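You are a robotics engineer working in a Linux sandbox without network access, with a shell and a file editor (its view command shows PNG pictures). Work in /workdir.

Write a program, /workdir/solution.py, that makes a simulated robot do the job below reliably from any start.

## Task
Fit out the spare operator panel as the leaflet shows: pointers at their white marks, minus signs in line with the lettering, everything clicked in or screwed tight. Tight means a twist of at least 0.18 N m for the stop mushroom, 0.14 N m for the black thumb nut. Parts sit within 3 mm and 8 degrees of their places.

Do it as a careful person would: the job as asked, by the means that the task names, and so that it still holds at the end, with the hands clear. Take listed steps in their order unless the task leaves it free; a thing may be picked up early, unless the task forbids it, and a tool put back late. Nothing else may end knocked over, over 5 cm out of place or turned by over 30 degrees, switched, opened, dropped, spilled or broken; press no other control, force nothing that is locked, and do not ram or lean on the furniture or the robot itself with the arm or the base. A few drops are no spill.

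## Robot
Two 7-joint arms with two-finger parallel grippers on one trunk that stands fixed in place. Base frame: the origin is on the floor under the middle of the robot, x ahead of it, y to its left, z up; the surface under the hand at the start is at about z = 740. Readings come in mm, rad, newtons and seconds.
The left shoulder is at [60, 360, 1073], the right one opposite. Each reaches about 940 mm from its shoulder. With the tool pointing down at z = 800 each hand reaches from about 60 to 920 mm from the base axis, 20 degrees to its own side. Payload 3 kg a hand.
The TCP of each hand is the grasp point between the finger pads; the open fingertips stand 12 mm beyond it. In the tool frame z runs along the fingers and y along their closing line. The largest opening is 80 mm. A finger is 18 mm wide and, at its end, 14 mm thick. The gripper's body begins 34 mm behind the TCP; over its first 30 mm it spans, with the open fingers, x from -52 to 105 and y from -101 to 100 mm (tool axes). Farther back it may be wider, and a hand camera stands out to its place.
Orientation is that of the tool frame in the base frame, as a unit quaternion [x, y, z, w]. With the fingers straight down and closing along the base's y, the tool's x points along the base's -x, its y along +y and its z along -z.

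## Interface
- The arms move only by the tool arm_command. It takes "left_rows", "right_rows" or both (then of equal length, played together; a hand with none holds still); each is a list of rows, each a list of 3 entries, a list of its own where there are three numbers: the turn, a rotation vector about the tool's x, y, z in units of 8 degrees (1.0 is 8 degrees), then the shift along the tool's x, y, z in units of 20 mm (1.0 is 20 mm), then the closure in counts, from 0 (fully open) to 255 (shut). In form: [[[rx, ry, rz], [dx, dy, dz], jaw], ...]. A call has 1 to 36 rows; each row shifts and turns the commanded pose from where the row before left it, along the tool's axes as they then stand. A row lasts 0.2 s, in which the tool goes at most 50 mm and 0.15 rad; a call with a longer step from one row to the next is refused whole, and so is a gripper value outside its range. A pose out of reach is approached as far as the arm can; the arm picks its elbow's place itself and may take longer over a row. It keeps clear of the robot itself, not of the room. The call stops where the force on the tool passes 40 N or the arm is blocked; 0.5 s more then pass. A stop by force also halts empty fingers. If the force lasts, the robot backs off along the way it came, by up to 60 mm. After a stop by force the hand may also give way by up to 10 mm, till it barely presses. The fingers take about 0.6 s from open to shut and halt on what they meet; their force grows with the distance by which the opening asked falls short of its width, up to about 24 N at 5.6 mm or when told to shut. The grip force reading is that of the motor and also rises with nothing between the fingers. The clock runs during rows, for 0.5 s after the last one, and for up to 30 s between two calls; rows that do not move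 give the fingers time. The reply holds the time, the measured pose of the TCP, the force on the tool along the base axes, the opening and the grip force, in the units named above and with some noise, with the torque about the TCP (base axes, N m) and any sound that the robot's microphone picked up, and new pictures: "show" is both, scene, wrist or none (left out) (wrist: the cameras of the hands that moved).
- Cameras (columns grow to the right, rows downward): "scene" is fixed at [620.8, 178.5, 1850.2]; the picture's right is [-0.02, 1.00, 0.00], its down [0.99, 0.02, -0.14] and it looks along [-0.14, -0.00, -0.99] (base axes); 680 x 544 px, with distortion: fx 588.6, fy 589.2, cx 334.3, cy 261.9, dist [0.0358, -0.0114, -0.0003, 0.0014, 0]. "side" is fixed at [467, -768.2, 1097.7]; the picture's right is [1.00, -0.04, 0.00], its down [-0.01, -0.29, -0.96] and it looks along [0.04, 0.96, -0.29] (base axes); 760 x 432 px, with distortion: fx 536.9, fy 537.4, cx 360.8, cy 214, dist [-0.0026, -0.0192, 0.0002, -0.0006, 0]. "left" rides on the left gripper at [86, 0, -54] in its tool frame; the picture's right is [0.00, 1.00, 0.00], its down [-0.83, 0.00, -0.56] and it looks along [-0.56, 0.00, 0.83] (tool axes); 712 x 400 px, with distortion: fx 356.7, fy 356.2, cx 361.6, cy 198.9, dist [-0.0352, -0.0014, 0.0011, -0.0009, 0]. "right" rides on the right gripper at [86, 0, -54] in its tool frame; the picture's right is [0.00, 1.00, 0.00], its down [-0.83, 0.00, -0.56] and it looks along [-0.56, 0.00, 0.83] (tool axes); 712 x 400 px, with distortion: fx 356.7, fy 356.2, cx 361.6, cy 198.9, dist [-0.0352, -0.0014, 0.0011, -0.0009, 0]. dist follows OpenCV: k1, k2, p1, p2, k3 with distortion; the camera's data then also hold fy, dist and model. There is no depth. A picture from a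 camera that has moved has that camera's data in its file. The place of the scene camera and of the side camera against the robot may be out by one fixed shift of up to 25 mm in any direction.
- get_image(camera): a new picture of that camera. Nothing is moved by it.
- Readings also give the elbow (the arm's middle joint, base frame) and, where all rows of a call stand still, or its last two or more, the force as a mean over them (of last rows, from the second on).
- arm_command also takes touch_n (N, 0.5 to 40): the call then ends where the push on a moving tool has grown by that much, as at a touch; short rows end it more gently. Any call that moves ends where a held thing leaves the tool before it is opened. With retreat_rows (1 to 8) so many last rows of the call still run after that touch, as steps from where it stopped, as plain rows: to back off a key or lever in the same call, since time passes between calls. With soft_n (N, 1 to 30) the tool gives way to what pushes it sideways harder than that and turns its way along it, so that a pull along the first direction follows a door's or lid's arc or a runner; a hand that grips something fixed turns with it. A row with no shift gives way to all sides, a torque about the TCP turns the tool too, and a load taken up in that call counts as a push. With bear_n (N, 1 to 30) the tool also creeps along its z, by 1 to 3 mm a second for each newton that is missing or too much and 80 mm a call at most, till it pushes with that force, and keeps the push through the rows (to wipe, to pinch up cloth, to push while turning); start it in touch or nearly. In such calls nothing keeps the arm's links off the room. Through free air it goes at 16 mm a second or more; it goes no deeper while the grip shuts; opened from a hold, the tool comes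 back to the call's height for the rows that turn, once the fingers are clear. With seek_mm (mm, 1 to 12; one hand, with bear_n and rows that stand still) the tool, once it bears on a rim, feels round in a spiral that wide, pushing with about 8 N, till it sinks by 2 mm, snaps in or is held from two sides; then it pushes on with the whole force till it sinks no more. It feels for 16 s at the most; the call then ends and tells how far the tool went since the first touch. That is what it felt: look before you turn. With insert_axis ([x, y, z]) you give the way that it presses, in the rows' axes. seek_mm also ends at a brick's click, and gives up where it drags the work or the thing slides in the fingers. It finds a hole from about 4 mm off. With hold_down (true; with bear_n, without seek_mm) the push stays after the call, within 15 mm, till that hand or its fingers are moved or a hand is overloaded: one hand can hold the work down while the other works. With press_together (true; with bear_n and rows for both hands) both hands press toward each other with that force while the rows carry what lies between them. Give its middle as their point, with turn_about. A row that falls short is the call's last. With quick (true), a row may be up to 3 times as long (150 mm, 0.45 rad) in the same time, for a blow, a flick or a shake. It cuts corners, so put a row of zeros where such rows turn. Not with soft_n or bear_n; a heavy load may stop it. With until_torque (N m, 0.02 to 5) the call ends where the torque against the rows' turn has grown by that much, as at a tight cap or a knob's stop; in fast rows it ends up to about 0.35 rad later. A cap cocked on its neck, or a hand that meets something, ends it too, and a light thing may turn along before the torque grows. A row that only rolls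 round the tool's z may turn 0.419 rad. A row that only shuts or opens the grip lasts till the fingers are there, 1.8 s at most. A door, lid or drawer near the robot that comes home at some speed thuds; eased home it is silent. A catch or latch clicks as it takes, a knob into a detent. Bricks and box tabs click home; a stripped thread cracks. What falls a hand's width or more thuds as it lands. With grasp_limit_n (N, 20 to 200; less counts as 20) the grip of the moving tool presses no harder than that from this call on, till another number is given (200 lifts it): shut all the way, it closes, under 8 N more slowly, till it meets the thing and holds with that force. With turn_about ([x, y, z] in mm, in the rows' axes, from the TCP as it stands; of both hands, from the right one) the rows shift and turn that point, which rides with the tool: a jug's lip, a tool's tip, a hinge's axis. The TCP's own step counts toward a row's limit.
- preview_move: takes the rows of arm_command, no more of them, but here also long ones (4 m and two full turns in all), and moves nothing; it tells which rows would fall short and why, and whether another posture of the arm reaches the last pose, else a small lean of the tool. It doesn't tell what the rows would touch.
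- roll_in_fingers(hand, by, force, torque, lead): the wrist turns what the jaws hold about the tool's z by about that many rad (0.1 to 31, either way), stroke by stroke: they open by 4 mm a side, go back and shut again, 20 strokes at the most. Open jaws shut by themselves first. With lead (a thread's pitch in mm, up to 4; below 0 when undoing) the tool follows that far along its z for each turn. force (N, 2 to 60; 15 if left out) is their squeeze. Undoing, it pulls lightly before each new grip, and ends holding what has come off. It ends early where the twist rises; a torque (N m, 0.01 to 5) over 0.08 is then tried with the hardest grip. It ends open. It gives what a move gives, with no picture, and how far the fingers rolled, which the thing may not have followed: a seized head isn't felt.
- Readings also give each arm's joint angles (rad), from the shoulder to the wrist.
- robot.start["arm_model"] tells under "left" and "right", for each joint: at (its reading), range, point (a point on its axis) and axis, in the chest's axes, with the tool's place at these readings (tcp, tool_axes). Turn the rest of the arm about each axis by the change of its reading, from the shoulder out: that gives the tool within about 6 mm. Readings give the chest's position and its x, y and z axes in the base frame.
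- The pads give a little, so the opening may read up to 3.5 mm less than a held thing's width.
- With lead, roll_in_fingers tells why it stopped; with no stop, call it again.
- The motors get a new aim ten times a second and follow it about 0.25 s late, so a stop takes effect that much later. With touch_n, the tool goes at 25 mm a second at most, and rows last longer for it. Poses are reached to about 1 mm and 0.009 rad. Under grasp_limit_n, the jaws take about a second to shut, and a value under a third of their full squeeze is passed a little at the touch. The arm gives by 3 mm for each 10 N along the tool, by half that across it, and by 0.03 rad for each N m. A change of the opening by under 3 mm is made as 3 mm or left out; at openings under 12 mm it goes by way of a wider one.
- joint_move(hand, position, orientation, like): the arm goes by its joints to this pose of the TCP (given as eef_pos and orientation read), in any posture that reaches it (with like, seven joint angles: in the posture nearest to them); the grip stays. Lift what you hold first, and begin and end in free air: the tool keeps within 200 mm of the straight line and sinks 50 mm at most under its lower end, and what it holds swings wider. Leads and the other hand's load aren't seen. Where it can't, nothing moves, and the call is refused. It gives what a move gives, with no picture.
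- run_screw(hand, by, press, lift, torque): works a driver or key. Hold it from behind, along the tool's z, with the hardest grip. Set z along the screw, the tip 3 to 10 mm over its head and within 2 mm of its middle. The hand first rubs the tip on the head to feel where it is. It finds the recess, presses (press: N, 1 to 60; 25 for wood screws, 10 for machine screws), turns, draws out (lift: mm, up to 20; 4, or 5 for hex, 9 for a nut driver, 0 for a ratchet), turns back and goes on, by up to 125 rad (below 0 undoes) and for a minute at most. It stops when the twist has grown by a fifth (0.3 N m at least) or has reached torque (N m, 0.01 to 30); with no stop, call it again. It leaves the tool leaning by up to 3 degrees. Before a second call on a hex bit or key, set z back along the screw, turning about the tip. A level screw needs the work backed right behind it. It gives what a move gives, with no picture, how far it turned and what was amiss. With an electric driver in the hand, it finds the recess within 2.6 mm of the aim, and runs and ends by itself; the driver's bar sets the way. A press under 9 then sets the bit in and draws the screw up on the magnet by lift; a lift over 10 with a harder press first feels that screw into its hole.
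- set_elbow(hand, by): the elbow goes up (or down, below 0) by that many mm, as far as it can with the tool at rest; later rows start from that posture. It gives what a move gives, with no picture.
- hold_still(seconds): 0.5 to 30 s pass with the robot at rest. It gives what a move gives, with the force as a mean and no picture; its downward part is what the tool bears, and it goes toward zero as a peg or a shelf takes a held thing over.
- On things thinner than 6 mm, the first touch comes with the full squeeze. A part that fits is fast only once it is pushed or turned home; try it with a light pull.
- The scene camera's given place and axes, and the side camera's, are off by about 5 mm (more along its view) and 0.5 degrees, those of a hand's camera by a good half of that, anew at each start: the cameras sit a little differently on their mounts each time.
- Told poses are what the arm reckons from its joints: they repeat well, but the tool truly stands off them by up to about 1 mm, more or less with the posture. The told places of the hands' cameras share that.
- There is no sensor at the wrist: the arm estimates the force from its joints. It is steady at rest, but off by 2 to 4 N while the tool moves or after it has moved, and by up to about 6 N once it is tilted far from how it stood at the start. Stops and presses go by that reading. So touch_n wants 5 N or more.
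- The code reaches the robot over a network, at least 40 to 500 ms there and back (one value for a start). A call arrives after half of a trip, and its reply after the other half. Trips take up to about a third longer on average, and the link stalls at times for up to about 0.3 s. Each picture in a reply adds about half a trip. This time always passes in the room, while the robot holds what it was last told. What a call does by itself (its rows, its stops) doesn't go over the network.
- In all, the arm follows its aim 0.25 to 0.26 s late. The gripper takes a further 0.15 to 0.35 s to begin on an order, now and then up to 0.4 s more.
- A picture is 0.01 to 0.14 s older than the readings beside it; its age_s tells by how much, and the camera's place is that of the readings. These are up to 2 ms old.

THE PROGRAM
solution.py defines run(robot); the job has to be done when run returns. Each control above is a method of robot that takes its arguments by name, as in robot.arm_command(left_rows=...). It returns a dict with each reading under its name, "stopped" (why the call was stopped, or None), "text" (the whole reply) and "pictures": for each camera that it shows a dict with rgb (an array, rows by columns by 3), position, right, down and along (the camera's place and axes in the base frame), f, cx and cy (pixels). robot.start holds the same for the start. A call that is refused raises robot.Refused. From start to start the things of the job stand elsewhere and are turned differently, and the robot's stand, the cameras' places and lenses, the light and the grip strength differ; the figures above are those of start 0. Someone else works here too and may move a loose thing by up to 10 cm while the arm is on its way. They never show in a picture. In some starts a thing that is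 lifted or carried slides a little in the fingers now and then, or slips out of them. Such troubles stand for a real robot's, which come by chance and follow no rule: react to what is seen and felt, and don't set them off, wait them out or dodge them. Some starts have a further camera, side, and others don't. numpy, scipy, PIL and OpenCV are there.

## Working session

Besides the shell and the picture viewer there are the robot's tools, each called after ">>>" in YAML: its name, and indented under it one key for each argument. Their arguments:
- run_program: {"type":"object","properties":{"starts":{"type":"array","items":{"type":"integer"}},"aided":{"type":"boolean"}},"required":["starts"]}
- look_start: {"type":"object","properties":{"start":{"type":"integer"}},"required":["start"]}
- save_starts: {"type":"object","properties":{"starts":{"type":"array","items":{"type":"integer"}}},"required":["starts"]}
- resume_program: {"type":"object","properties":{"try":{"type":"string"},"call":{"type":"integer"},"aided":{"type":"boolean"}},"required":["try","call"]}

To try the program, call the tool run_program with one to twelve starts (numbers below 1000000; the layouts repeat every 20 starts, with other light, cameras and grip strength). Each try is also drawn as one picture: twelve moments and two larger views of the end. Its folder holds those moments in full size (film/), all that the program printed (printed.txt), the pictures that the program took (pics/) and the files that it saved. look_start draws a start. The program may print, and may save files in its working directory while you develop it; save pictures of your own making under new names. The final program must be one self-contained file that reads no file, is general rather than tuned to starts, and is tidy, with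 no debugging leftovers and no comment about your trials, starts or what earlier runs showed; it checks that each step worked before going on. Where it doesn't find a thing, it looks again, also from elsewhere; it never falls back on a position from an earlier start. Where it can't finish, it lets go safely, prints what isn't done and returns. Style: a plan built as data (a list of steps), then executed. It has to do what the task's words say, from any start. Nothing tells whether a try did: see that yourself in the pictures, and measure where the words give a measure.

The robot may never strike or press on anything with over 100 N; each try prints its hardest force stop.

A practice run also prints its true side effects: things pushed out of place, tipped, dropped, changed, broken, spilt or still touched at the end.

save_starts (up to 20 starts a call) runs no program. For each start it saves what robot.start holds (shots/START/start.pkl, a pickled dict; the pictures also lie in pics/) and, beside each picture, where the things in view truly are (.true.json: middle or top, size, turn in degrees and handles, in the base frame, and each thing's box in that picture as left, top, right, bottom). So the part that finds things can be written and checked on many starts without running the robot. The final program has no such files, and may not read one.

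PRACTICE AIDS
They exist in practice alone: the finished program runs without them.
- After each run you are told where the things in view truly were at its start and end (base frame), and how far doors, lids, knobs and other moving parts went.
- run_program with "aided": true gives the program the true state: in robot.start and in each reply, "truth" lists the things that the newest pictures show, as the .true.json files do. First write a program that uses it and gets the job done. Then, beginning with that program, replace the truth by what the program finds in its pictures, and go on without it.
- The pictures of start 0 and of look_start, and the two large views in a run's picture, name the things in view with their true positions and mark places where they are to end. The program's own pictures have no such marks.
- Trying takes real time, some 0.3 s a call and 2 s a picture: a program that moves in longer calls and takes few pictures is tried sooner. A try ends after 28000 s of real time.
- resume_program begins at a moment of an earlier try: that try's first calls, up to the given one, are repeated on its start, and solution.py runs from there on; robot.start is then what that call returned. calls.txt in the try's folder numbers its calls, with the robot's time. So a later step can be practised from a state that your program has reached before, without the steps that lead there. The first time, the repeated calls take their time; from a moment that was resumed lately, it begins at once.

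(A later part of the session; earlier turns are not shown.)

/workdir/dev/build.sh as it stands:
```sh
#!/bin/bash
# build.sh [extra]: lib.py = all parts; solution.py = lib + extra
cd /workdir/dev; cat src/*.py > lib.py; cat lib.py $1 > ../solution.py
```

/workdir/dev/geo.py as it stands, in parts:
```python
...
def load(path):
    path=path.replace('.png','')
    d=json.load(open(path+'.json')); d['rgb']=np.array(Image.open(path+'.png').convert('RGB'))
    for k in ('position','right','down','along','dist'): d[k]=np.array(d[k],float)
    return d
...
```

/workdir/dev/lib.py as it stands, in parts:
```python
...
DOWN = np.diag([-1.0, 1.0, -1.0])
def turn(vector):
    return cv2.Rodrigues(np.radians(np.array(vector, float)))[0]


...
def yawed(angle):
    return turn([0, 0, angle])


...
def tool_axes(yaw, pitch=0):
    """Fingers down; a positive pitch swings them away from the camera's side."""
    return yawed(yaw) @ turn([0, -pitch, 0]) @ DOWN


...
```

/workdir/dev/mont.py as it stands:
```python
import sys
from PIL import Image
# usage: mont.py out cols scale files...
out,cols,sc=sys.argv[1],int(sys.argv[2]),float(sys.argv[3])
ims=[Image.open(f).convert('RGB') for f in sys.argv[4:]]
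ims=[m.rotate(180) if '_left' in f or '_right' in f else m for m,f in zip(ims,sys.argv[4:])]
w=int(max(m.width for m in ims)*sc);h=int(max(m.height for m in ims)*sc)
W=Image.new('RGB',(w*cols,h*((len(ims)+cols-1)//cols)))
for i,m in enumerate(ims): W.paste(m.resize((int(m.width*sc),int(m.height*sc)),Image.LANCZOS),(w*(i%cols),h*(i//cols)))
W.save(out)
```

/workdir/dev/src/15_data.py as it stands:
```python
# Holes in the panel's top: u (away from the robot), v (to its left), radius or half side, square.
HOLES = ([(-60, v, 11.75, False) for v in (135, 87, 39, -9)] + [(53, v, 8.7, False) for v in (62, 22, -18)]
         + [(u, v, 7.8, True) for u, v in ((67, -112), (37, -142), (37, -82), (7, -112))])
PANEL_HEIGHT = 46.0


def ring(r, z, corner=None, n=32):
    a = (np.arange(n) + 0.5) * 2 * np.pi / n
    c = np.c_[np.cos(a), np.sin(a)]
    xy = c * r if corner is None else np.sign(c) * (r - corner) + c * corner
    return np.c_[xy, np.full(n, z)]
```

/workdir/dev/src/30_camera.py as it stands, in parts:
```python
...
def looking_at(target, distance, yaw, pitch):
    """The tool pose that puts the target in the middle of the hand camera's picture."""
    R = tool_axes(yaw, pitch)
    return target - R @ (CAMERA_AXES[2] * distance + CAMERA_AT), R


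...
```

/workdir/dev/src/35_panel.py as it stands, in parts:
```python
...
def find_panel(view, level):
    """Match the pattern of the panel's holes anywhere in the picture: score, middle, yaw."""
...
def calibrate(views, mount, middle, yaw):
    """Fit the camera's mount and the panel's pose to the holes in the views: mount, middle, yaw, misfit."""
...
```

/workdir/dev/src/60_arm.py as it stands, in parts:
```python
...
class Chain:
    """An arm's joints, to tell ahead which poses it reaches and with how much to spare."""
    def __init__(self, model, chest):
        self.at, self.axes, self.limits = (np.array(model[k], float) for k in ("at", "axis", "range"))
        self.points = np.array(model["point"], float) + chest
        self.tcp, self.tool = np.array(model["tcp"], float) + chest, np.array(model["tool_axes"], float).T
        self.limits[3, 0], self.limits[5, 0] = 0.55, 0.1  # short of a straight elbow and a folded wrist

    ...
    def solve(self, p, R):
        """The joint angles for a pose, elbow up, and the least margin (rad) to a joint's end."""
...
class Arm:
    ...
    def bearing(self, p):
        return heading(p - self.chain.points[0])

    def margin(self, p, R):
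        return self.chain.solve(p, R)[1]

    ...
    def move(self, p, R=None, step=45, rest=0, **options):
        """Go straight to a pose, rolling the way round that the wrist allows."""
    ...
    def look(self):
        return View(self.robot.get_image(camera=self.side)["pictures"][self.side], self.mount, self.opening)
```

```bash
cd /workdir/dev; sed -i 's/0.55, 0.1  #/0.55, -0.35  #/' src/60_arm.py; ./build.sh; cat > t_ik.py <<'EOF'
from lib import *
import pickle,time
np.set_printoptions(suppress=True,linewidth=200,precision=2)
s=pickle.load(open('../shots/0/start.pkl','rb'))
C={k:Chain(s['arm_model'][k],np.array(s['chest position'])) for k in ('left','right')}
for pitch in (0,15,30,45):
  for r in (200,300,400,500,600,700,800,880):
    print(pitch,r,*C['left'].solve(np.array([60+r,360,765]),yawed(0)@turn([0,-pitch,0])@yawed(-30)@DOWN))
# lens standing pose
for px,py in ((576,104),(576,-104),(734,50),(630,-50)):
  for a in (72,90):
    for yaw in (90,):
      print(px,py,a,yaw,*C['left'].solve(np.array([px-8,py+150,805.]),tool_axes(yaw,-a)))
EOF
python t_ik.py; grep -h "joint" ../runs/00[7-9]*/log.txt ../runs/00[3-9]*/printed.txt | head -30
```

```text
0 200 [-0.    0.09  0.    3.04  0.   -0.22 -0.52] -1.0
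0 300 [-0.    0.24  0.    2.97  0.   -0.07 -0.53] 0.06864171321651602
0 400 [ 0.04  0.34 -0.02  2.68  0.06  0.12 -0.57] 0.3590170749856294
0 500 [ 0.05  0.48 -0.04  2.36  0.07  0.3  -0.57] 0.6506381548423439
0 600 [ 0.05  0.66 -0.04  1.99  0.06  0.49 -0.56] 0.8399652876724957
0 700 [ 0.03  0.89 -0.04  1.53  0.05  0.72 -0.55] 0.8358576031371643
0 800 [ 0.01  1.41 -0.02  0.55  0.02  1.18 -0.53] 0.0
0 880 [-0.    1.73 -0.    0.55  0.    1.64 -0.52] -1.0
15 200 [-0.01  0.42  0.01  3.04  0.   -0.35 -0.53] -1.0
15 300 [ 0.    0.37 -0.    3.04 -0.   -0.35 -0.52] -1.0
15 400 [ 0.02  0.41 -0.03  2.79 -0.04 -0.32 -0.49] 0.03065865669898682
15 500 [-0.    0.5   0.    2.49  0.01 -0.12 -0.53] 0.2330627916896981
15 600 [ 0.01  0.64 -0.01  2.16  0.03  0.08 -0.55] 0.42909734328650184
15 700 [ 0.02  0.83 -0.02  1.75  0.05  0.29 -0.56] 0.6437160086152691
15 800 [ 0.02  1.12 -0.02  1.18  0.03  0.58 -0.54] 0.6084196307958587
15 880 [ 0.    1.54 -0.    0.55  0.    0.97 -0.52] -1.0
30 200 [-0.12  0.63  0.08  3.04  0.01 -0.35 -0.6 ] -1.0
30 300 [-0.02  0.51  0.02  3.04  0.01 -0.35 -0.53] -1.0
30 400 [ 0.    0.51 -0.    2.89 -0.   -0.35 -0.52] -1.0
30 500 [ 0.01  0.59 -0.01  2.58 -0.01 -0.35 -0.51] -1.0
30 600 [ 0.01  0.7  -0.01  2.25 -0.03 -0.33 -0.49] 0.017183048223833486
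30 700 [-0.    0.85 -0.    1.88 -0.01 -0.11 -0.52] 0.2360657027297255
30 800 [ 0.01  1.08 -0.01  1.39  0.02  0.15 -0.54] 0.4962599059757669
30 880 [-0.    1.55 -0.    0.55  0.    0.58 -0.52] -1.0
45 200 [-0.43  0.82  0.13  3.04 -0.11 -0.35 -0.86] -1.0
45 300 [-0.17  0.63  0.11  3.04 -0.02 -0.35 -0.63] -1.0
45 400 [-0.02  0.54  0.02  3.04  0.   -0.35 -0.53] -1.0
45 500 [ 0.02  0.65 -0.02  2.69 -0.01 -0.35 -0.51] -1.0
45 600 [ 0.01  0.78 -0.01  2.33 -0.01 -0.35 -0.51] -1.0
45 700 [ 0.    0.93 -0.    1.93 -0.   -0.35 -0.52] -1.0
45 800 [-0.    1.13  0.    1.46  0.01 -0.24 -0.54] 0.11334643435634645
45 880 [ 0.    1.44 -0.01  0.83  0.02  0.09 -0.54] 0.2760475422667844
576 104 72 90 [-0.16  0.66  0.02  2.1   1.32  1.32  0.39] 0.938626230037793
576 104 90 90 [-0.13  0.83 -0.08  1.98  1.41  1.68  0.31] 0.8959229525065454
576 -104 72 90 [0.11 0.7  0.19 2.04 1.64 1.07 0.42] 0.9940188347553058
576 -104 90 90 [0.16 0.83 0.06 1.98 1.75 1.46 0.32] 0.8943998801278117
734 50 72 90 [-0.18  0.98  0.2   1.51  1.21  1.24  0.72] 0.7465202025420126
734 50 90 90 [-0.2   1.13  0.17  1.38  1.38  1.52  0.65] 0.5952800300173913
630 -50 72 90 [-0.01  0.77  0.19  1.91  1.47  1.11  0.51] 0.9577137745476105
630 -50 90 90 [0.01 0.91 0.1  1.82 1.61 1.47 0.41] 0.8212006994545633
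["right joints allow a turn about the tool's z of: [2.094, -4.887]"]
turn t 369.8 p [522.8, -14.0, 836.1] cz 836.1 F [-12.0, -4.5, 4.6] Tz 0.03 w 25.0 right hand out of reach, approached as far as the arm can: row 1 (row 1: joint 7 at its end (1 is at the shoulder); short by 0.0 mm and 0.122 rad)
["right joints allow a turn about the tool's z of: [0.0, -6.283]"]
{'stopped': None, 'text': 'right hand would fall short: row 5, 6, 7, 8 (row 5: joint 5, 6 at its end (1 is at the shoulder); short by 21.0 mm and 0.017 rad; another posture of the arm reaches the last pose)', 'right hand would fall short': 'row 5, 6, 7, 8 (row 5: joint 5, 6 at its end (1 is at the shoulder); short by 21.0 mm and 0.017 rad; another posture of the arm reaches the last pose)', 'pictures': {}}
['time: 50.6', 'right_eef_pos: [561.6, -153.8, 868.0]', 'right_orientation: [0.002, 0.991, 0.002, 0.135]', 'right_contact_force: [1.0, 0.4, -1.2]', 'right_torque: [-0.12, 0.0, -0.03]', 'right_width: 79.9', 'right_finger_force: 0.2', 'right_joint angles: [0.412, 0.576, 0.073, 1.765, 2.852, -0.578, -2.442]', 'right_elbow: [279.2, -257.9, 1292.9]', 'right hand out of reach, approached as far as the arm can: row 5 (row 5: joint 5, 6 at its end (1 is at the shoulder); short by 21.0 mm and 0.017 rad)', "right joints allow a turn about the tool's z of: [4.363, -1.222]"]
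['time: 51.9', 'right_eef_pos: [604.8, -185.1, 845.0]', 'right_orientation: [-0.002, 0.99, 0.007, 0.14]', 'right_contact_force: [0.1, 0.2, 1.3]', 'right_torque: [-0.16, 0.0, -0.06]', 'right_width: 79.9', 'right_finger_force: 0.2', 'right_joint angles: [0.279, 0.682, 0.127, 1.646, 2.829, -0.571, -2.536]', 'right_elbow: [310.1, -276.9, 1267.1]', 'right hand out of reach, approached as far as the arm can: row 2 (row 2: joint 5, 6 at its end (1 is at the shoulder); short by 20.0 mm and 0.017 rad)', "right joints allow a turn about the tool's z of: [4.538, -1.222]"]
['time: 56.0', 'right_eef_pos: [680.1, -233.6, 811.9]', 'right_orientation: [-0.001, 0.991, 0.0, 0.131]', 'right_contact_force: [1.2, 1.4, 0.1]', 'right_torque: [-0.19, 0.14, -0.02]', 'right_width: 79.9', 'right_finger_force: 0.1', 'right_joint angles: [0.82, 0.707, -0.567, 2.014, 0.805, 0.354, -0.33]', 'right_elbow: [268.9, -201.1, 1268.1]']
```

```bash
cd /workdir; python -c "
import json,numpy as np
for s in range(20):
    o=[]
    for t in json.load(open('shots/%d/pics/000_scene.true.json'%s))['things']:
        d=[np.hypot(t['centre'][0]-60,t['centre'][1]-y) for y in (360,-360)]
        if min(d)<430: o.append((t['name'].split()[-1],t['centre'][:2],np.round(d).tolist()))
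    print(s,o)
"
```

```text
0 [('lens', [399.0, 171.0], [388.0, 630.0]), ('button', [426.0, 296.0], [372.0, 751.0]), ('knob', [313.0, 411.0], [258.0, 811.0])]
1 [('lens', [462.0, 397.0], [404.0, 857.0]), ('button', [441.0, 278.0], [390.0, 743.0])]
2 []
3 [('collar', [381.0, 309.0], [325.0, 742.0]), ('lens', [469.0, 362.0], [409.0, 830.0]), ('button', [403.0, 142.0], [406.0, 608.0])]
4 [('button', [373.0, 307.0], [317.0, 737.0]), ('knob', [396.0, 233.0], [359.0, 682.0]), ('keycap', [310.0, -246.0], [656.0, 275.0])]
5 [('lens', [374.0, 115.0], [398.0, 569.0])]
6 []
7 [('ring', [352.0, -52.0], [505.0, 424.0]), ('button', [395.0, 134.0], [404.0, 597.0]), ('knob', [412.0, 372.0], [352.0, 812.0]), ('keycap', [438.0, -220.0], [692.0, 403.0])]
8 [('button', [342.0, 117.0], [372.0, 554.0]), ('knob', [442.0, 181.0], [422.0, 662.0]), ('knob', [452.0, -329.0], [793.0, 393.0]), ('keycap', [429.0, -280.0], [739.0, 378.0])]
9 [('lens', [413.0, 219.0], [380.0, 678.0]), ('button', [444.0, 412.0], [388.0, 862.0]), ('knob', [391.0, 98.0], [422.0, 565.0]), ('knob', [479.0, -342.0], [818.0, 419.0])]
10 [('button', [457.0, 305.0], [401.0, 774.0])]
11 [('ring', [446.0, -175.0], [660.0, 428.0]), ('button', [391.0, 106.0], [417.0, 572.0])]
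12 [('knob', [390.0, -122.0], [584.0, 407.0])]
13 [('button', [333.0, 123.0], [362.0, 555.0]), ('knob', [483.0, 340.0], [423.0, 818.0]), ('keycap', [363.0, -185.0], [624.0, 350.0])]
14 [('knob', [486.0, 394.0], [427.0, 866.0])]
15 [('knob', [456.0, -248.0], [726.0, 412.0])]
16 [('wheel', [454.0, -389.0], [846.0, 395.0]), ('lens', [404.0, 227.0], [369.0, 680.0]), ('lens', [284.0, 252.0], [249.0, 652.0]), ('keycap', [399.0, -228.0], [679.0, 364.0])]
17 [('button', [442.0, 197.0], [415.0, 675.0])]
18 [('wheel', [415.0, -222.0], [682.0, 381.0]), ('knob', [482.0, 319.0], [424.0, 799.0])]
19 [('button', [413.0, 295.0], [359.0, 744.0]), ('knob', [430.0, -158.0], [637.0, 422.0])]
```

```bash
cd /workdir/dev; cat >> src/15_data.py <<'EOF'
TABLE_LEVEL = 740.0  # roughly; each arm measures it from the panel
EOF
cat > src/70_job.py <<'EOF'

# ---------------------------------------------------------------- the job

class Trouble(Exception):
    """A step didn't work out."""


class Job:
    def __init__(self, robot):
        self.robot = robot
        self.arms = [Arm(robot, side) for side in ("left", "right")]
        self.active = None

    def park(self, arm):
        if arm.p[2] < TABLE_LEVEL + 150:
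            arm.move(np.r_[arm.p[:2], TABLE_LEVEL + 170])
        arm.move(np.array([350, 540 * arm.sign, TABLE_LEVEL + 330]), tool_axes(30 * arm.sign))

    def use(self, arm):
        """Only one arm at a time is over the work."""
        if self.active not in (None, arm):
            self.park(self.active)
        self.active = arm

    def view_of(self, arm, target, distance, yaw, pitch):
        """Look at a point, with the tool swung further outward if that is what it takes to get there."""
        self.use(arm)
        poses = [looking_at(target, distance, yaw, pitch + extra) for extra in range(0, 31, 5)]
        arm.move(*next((pose for pose in poses if arm.margin(*pose) > 0.1), poses[0]), rest=1)
        return arm.look()

    def locate_panel(self):
        for arm in self.arms:
            self.park(arm)
        level = TABLE_LEVEL + PANEL_HEIGHT
        for arm, y in zip(self.arms * 2, (30, -30, 250, -250)):
            score, middle, yaw = find_panel(self.view_of(arm, np.array([630, y, level]), 420, 0, -18), level)
            if score > 0.38:
                return middle, yaw
        raise Trouble("the panel wasn't found")

    def calibrate_arm(self, arm, middle, yaw):
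        """Views of the holes from several sides tell the panel's pose and how the camera sits."""
        target, views = middle + yawed(yaw) @ [0, 20 * arm.sign, 0], []
        for swivel, distance, pitch in ((0, 260, -28), (-70, 190, 0), (-140, 190, 0), (0, 200, 0), (75, 190, 0),
                                        (35, 230, -10), (-35, 230, -10), (-100, 230, 0)):
            views.append(self.view_of(arm, target, distance, arm.bearing(target) + swivel * arm.sign, pitch))
            if len(views) >= 5:
                arm.mount, arm.panel, arm.panel_yaw, misfit = calibrate(views, arm.mount, middle, yaw)
                print(f"{arm.side} arm: panel at {arm.panel.round(1)}, yaw {arm.panel_yaw:.2f}, misfit {misfit:.2f}")
                if misfit < 0.35:
                    return
        raise Trouble(f"the {arm.side} arm couldn't measure the panel")

EOF
cat > x_data.py <<'EOF'

def run(robot):
    import pickle
    job = Job(robot)
    middle, yaw = job.locate_panel()
    print(middle, yaw)
    out = {'views': [], 'cal': {}}
    for arm in job.arms:
        try:
            job.calibrate_arm(arm, middle, yaw)
        except Trouble as e:
            print(e); arm.panel = middle
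        print(arm.mount.round(2), arm.reply['time'])
        out['cal'][arm.side] = (arm.mount, arm.panel, arm.panel_yaw)
        base = arm.panel - [0, 0, PANEL_HEIGHT]
        for u, v, pitch in ((70, 250, -15), (-200, 250, -25), (-180, 60, -20), (50, 430, -15)):
            view = job.view_of(arm, base + [u, v * arm.sign, 0], 410, 0, pitch)
            print(arm.side, arm.p, arm.joints, 'reach' in arm.reply['text'])
            out['views'].append((arm.side, view.picture, arm.opening))
        if arm.side == 'left':
            view = job.view_of(arm, base + [330, 30, 60], 330, 0, 15)
            out['leaflet'] = view.picture
    out['truth'] = robot.start.get('truth')
    pickle.dump(out, open('data.pkl', 'wb'))
EOF
./build.sh x_data.py
```

```text
(no output)
```

>>> run_program:
  starts: [20,35]

```text
start 20: the program ran to its end; ended at 73 s after 43 calls; force stops 0; side effects: none; picture: runs/014_start20/film.png
truly, at the start (base frame, mm): stop collar middle [592.0, 542.0, 745.0], turned 73.0 degrees; scale ring middle [664.0, -142.0, 744.0], turned 110.0 degrees; hand feed wheel middle [689.0, -233.0, 748.0], turned -121.0 degrees; green lamp lens middle [783.0, 421.0, 751.0], turned 11.0 degrees; orange lamp lens middle [399.0, 171.0, 751.0], turned -114.0 degrees; red lamp lens middle [698.0, 218.0, 751.0], turned -86.0 degrees; green push button middle [622.0, 435.0, 753.0], turned -144.0 degrees; red push button middle [426.0, 296.0, 753.0], turned -118.0 degrees; white push button middle [737.0, 350.0, 753.0], turned 147.0 degrees; blue push button middle [427.0, 96.0, 753.0], turned 86.0 degrees; pointer knob middle [312.0, 411.0, 749.0], turned 0.0 degrees; pointer knob middle [532.0, 394.0, 749.0], turned -77.0 degrees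; pointer knob middle [486.0, -191.0, 749.0], turned 162.0 degrees; white plus keycap middle [797.0, -164.0, 750.0], turned -85.0 degrees; yellow minus keycap middle [420.0, -51.0, 750.0], turned -161.0 degrees; yellow minus keycap middle [712.0, -2.0, 750.0], turned 47.0 degrees
truly, at the end (base frame, mm): stop collar middle [592.0, 542.0, 745.0], turned 73.0 degrees; scale ring middle [664.0, -142.0, 744.0], turned 110.0 degrees; hand feed wheel middle [689.0, -233.0, 748.0], turned -121.0 degrees; green lamp lens middle [783.0, 421.0, 751.0], turned 11.0 degrees; orange lamp lens middle [399.0, 171.0, 751.0], turned -114.0 degrees; red lamp lens middle [698.0, 218.0, 751.0], turned -86.0 degrees; green push button middle [622.0, 435.0, 753.0], turned -144.0 degrees; red push button middle [426.0, 296.0, 753.0], turned -118.0 degrees; white push button middle [737.0, 350.0, 753.0], turned 147.0 degrees; blue push button middle [427.0, 96.0, 753.0], turned 86.0 degrees; pointer knob middle [312.0, 411.0, 749.0], turned 0.0 degrees; pointer knob middle [532.0, 394.0, 749.0], turned -77.0 degrees; pointer knob middle [486.0, -191.0, 749.0], turned 162.0 degrees; white plus keycap middle [797.0, -164.0, 750.0], turned -85.0 degrees; yellow minus keycap middle [420.0, -51.0, 750.0], turned -161.0 degrees; yellow minus keycap middle [712.0, -2.0, 750.0], turned 47.0 degrees
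[579.3712608  100.55340682 786.        ] 0
left arm: panel at [580.5 101.4 785.5], yaw 0.59, misfit 0.10
[ 1.05  1.09 -0.57  0.1  -0.16  0.57] 24.8
left [ 584.5  351.1 1051.6] [-0.215  0.105  0.237  1.95  -0.017  1.349  0.03 ] False
left [ 369.9  351.4 1059.1] [-0.236 -0.452  0.236  2.506  0.086  1.511 -0.07 ] False
left [ 361.9  161.4 1055.7] [-0.035 -0.41   0.49   2.443  0.321  1.41   0.283] False
left [ 564.9  531.5 1051.8] [-0.377  0.12   0.08   1.927 -0.087  1.344 -0.272] False
right arm: panel at [579.   98.3 785.6], yaw 0.14, misfit 0.15
[-1.29 -1.63 -2.2   0.35  0.02 -0.03] 61.0
right [ 583.7 -151.1 1053.1] [0.321 0.213 0.031 1.799 0.084 1.379 0.323] False
right [ 368.6 -152.5 1059.6] [ 0.379 -0.283  0.101  2.368  0.223  1.452  0.4  ] False
right [ 360.3   39.3 1056.2] [0.522 0.007 0.311 2.073 0.265 1.311 0.73 ] False
right [ 562.6 -332.5 1053.7] [ 0.131  0.04  -0.08   2.023  0.014  1.342  0.04 ] False

start 35: the program ran to its end; ended at 73 s after 43 calls; force stops 0; side effects: none; picture: runs/014_start35/film.png
truly, at the start (base frame, mm): stop collar middle [787.0, 360.0, 745.0], turned 81.0 degrees; scale ring middle [863.0, -231.0, 744.0], turned 173.0 degrees; hand feed wheel middle [894.0, -92.0, 748.0], turned 100.0 degrees; green lamp lens middle [854.0, 482.0, 751.0], turned -66.0 degrees; orange lamp lens middle [542.0, -9.0, 751.0], turned 76.0 degrees; red lamp lens middle [906.0, 156.0, 751.0], turned -2.0 degrees; green push button middle [613.0, 474.0, 753.0], turned -59.0 degrees; red push button middle [929.0, 376.0, 753.0], turned -117.0 degrees; white push button middle [619.0, 122.0, 753.0], turned 113.0 degrees; blue push button middle [620.0, 268.0, 753.0], turned -102.0 degrees; pointer knob middle [680.0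, 289.0, 749.0], turned 165.0 degrees; pointer knob middle [544.0, 277.0, 749.0], turned 152.0 degrees; pointer knob middle [456.0, -248.0, 749.0], turned -130.0 degrees; white plus keycap middle [791.0, -174.0, 750.0], turned -40.0 degrees; yellow minus keycap middle [619.0, -267.0, 750.0], turned 144.0 degrees; yellow minus keycap middle [552.0, 35.0, 750.0], turned 128.0 degrees
truly, at the end (base frame, mm): stop collar middle [787.0, 360.0, 745.0], turned 81.0 degrees; scale ring middle [863.0, -231.0, 744.0], turned 173.0 degrees; hand feed wheel middle [894.0, -92.0, 748.0], turned 100.0 degrees; green lamp lens middle [854.0, 482.0, 751.0], turned -66.0 degrees; orange lamp lens middle [542.0, -9.0, 751.0], turned 76.0 degrees; red lamp lens middle [906.0, 156.0, 751.0], turned -2.0 degrees; green push button middle [613.0, 474.0, 753.0], turned -59.0 degrees; red push button middle [929.0, 376.0, 753.0], turned -117.0 degrees; white push button middle [619.0, 122.0, 753.0], turned 113.0 degrees; blue push button middle [620.0, 268.0, 753.0], turned -102.0 degrees; pointer knob middle [680.0, 289.0, 749.0], turned 165.0 degrees; pointer knob middle [544.0, 277.0, 749.0], turned 152.0 degrees; pointer knob middle [456.0, -248.0, 749.0], turned -130.0 degrees; white plus keycap middle [791.0, -174.0, 750.0], turned -40.0 degrees; yellow minus keycap middle [619.0, -267.0, 750.0], turned 144.0 degrees; yellow minus keycap middle [552.0, 35.0, 750.0], turned 128.0 degrees
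[731.77920221  50.80505135 786.        ] 0
left arm: panel at [730.8  48.5 786. ], yaw 0.02, misfit 0.08
[ 1.3  -1.39  0.58 -0.05  0.05  0.07] 26.1
left [ 736.5  298.7 1053.5] [ 0.024  0.644  0.093  1.141 -0.028  1.621  0.099] False
left [ 520.2  297.8 1058.1] [0.009 0.031 0.106 2.016 0.042 1.527 0.108] False
left [ 512.9  108.1 1057.5] [0.194 0.12  0.271 1.918 0.122 1.428 0.428] False
left [ 713.7  479.8 1052.4] [-0.162  0.569 -0.005  1.265 -0.042  1.566 -0.162] False
right arm: panel at [729.2  50.9 785.8], yaw -0.32, misfit 0.06
[ 4.33  2.55 -5.66  0.27  0.11 -0.2 ] 62.1
right [ 732.5 -199.1 1052.6] [ 0.222  0.7   -0.009  1.047  0.061  1.653  0.213] False
right [ 518.4 -198.6 1058.3] [0.258 0.082 0.03  1.955 0.122 1.52  0.262] False
right [ 510.    -9.2 1055.9] [0.436 0.258 0.178 1.738 0.15  1.438 0.569] False
right [ 712.6 -379.7 1053.4] [ 0.024  0.527 -0.072  1.33   0.026  1.55  -0.047] False
```

```bash
cd /workdir; ls runs
```

```text
002_start0
003_start0
004_start0
005_start0
006_start0
007_start0
008_start0
009_start0
010_start0
011_start0
012_start0
013_start0
014_start20
014_start35
```

```bash
cd /workdir/dev; sed -i '/print(arm.side, arm.p, arm.joints/d; /print(middle, yaw)/d; /print(arm.mount.round/d' x_data.py; ./build.sh x_data.py; cd ..; ls runs/014_start35/pics | head -50 | tr '\n' ' '; python dev/mont.py /tmp/m.png 2 1 runs/014_start35/pics/0{16,18,20,22,24,37}_*.png 2>&1 | tail -1
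```

```text
000_left.json 000_left.png 000_right.json 000_right.png 000_scene.json 000_scene.png 000_side.json 000_side.png 005_left.json 005_left.png 008_left.json 008_left.png 010_left.json 010_left.png 013_left.json 013_left.png 015_left.json 015_left.png 018_left.json 018_left.png 020_left.json 020_left.png 023_left.json 023_left.png 025_left.json 025_left.png 028_left.json 028_left.png 030_left.json 030_left.png 034_right.json 034_right.png 037_right.json 037_right.png 039_right.json 039_right.png 042_right.json 042_right.png 044_right.json 044_right.png 047_right.json 047_right.png 049_right.json 049_right.png 051_right.json 051_right.png 054_right.json 054_right.png FileNotFoundError: [Errno 2] No such file or directory: 'runs/014_start35/pics/016_*.png'
```

```bash
cd /workdir; python dev/mont.py /tmp/m.png 2 1 runs/014_start35/pics/0{20,23,30,47,49,51}_*.png
```

```text
(no output)
```

View /tmp/m.png

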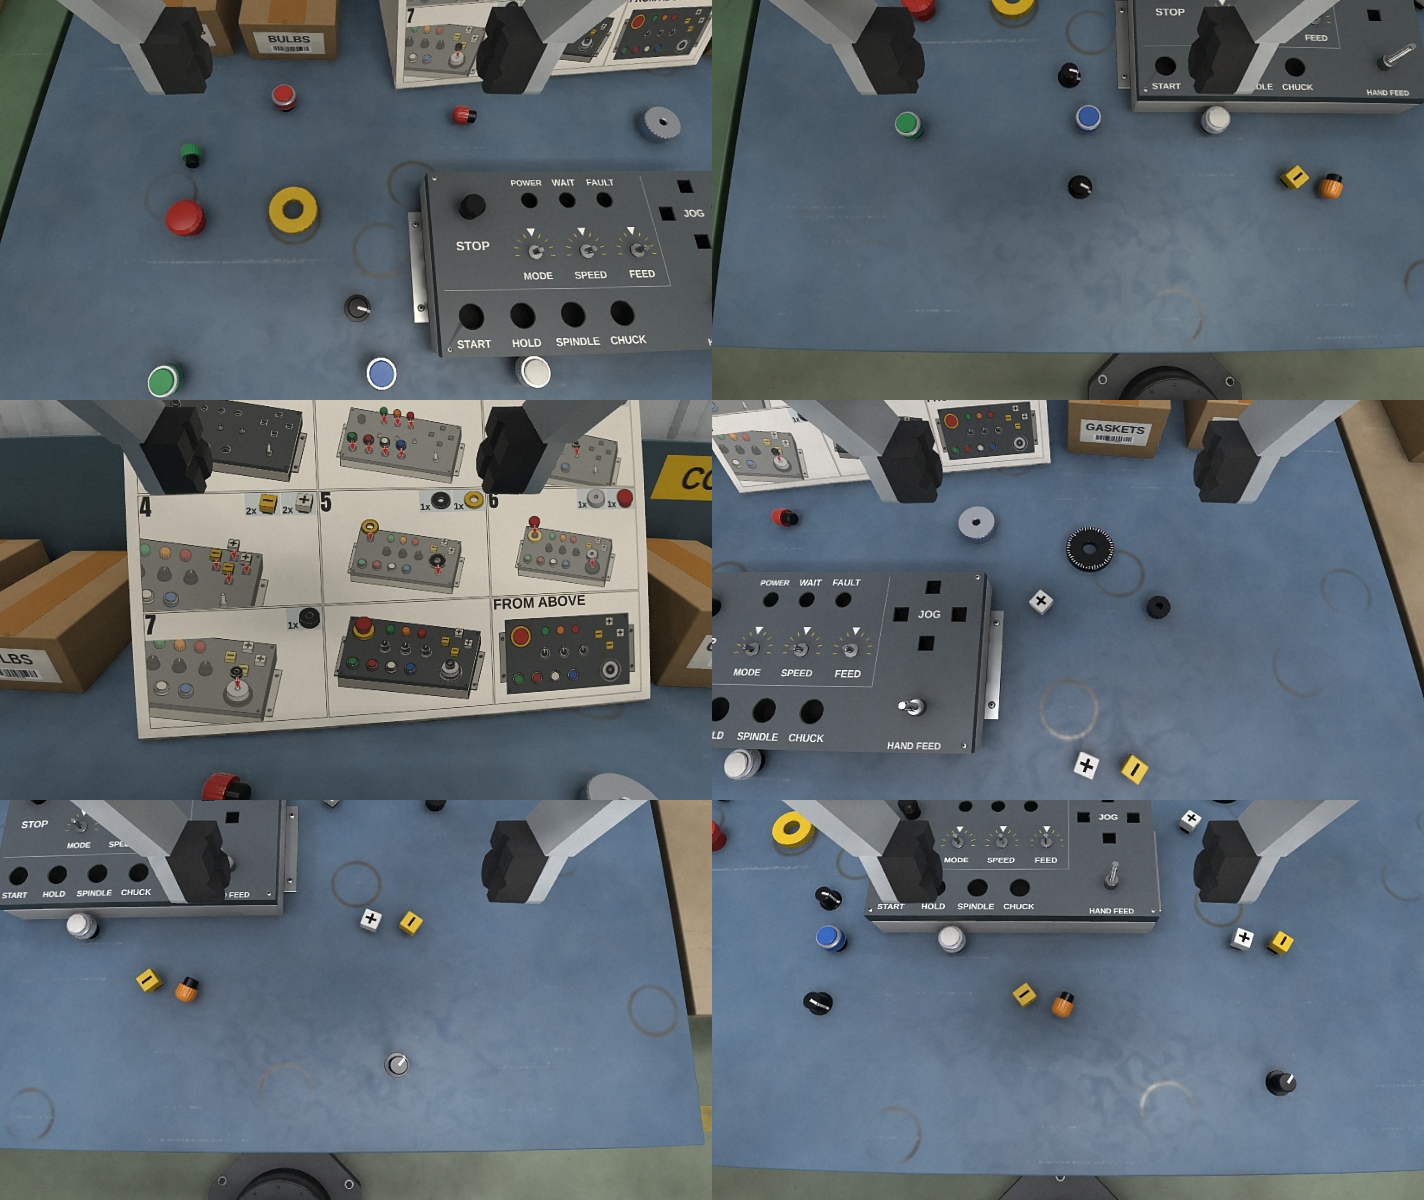

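```bash
cd /workdir/dev; sed -i 's/((70, 250, -15), (-200, 250, -25), (-180, 60, -20), (50, 430, -15))/((100, 250, -15), (-160, 250, -25), (-130, 60, -20), (60, 430, -15))/; s/base + \[330, 30, 60\], 330, 0, 15/base + [340, 30, 130], 350, 0, 25/' x_data.py; sed -i 's/print(f"{arm.side} arm: panel at {arm.panel.round(1)}, yaw {arm.panel_yaw:.2f}, misfit {misfit:.2f}")/print(f"{arm.side}: {arm.panel.round(1)} {arm.panel_yaw:.2f} {misfit:.2f}")/' src/70_job.py; ./build.sh x_data.py
```

```text
(no output)
```

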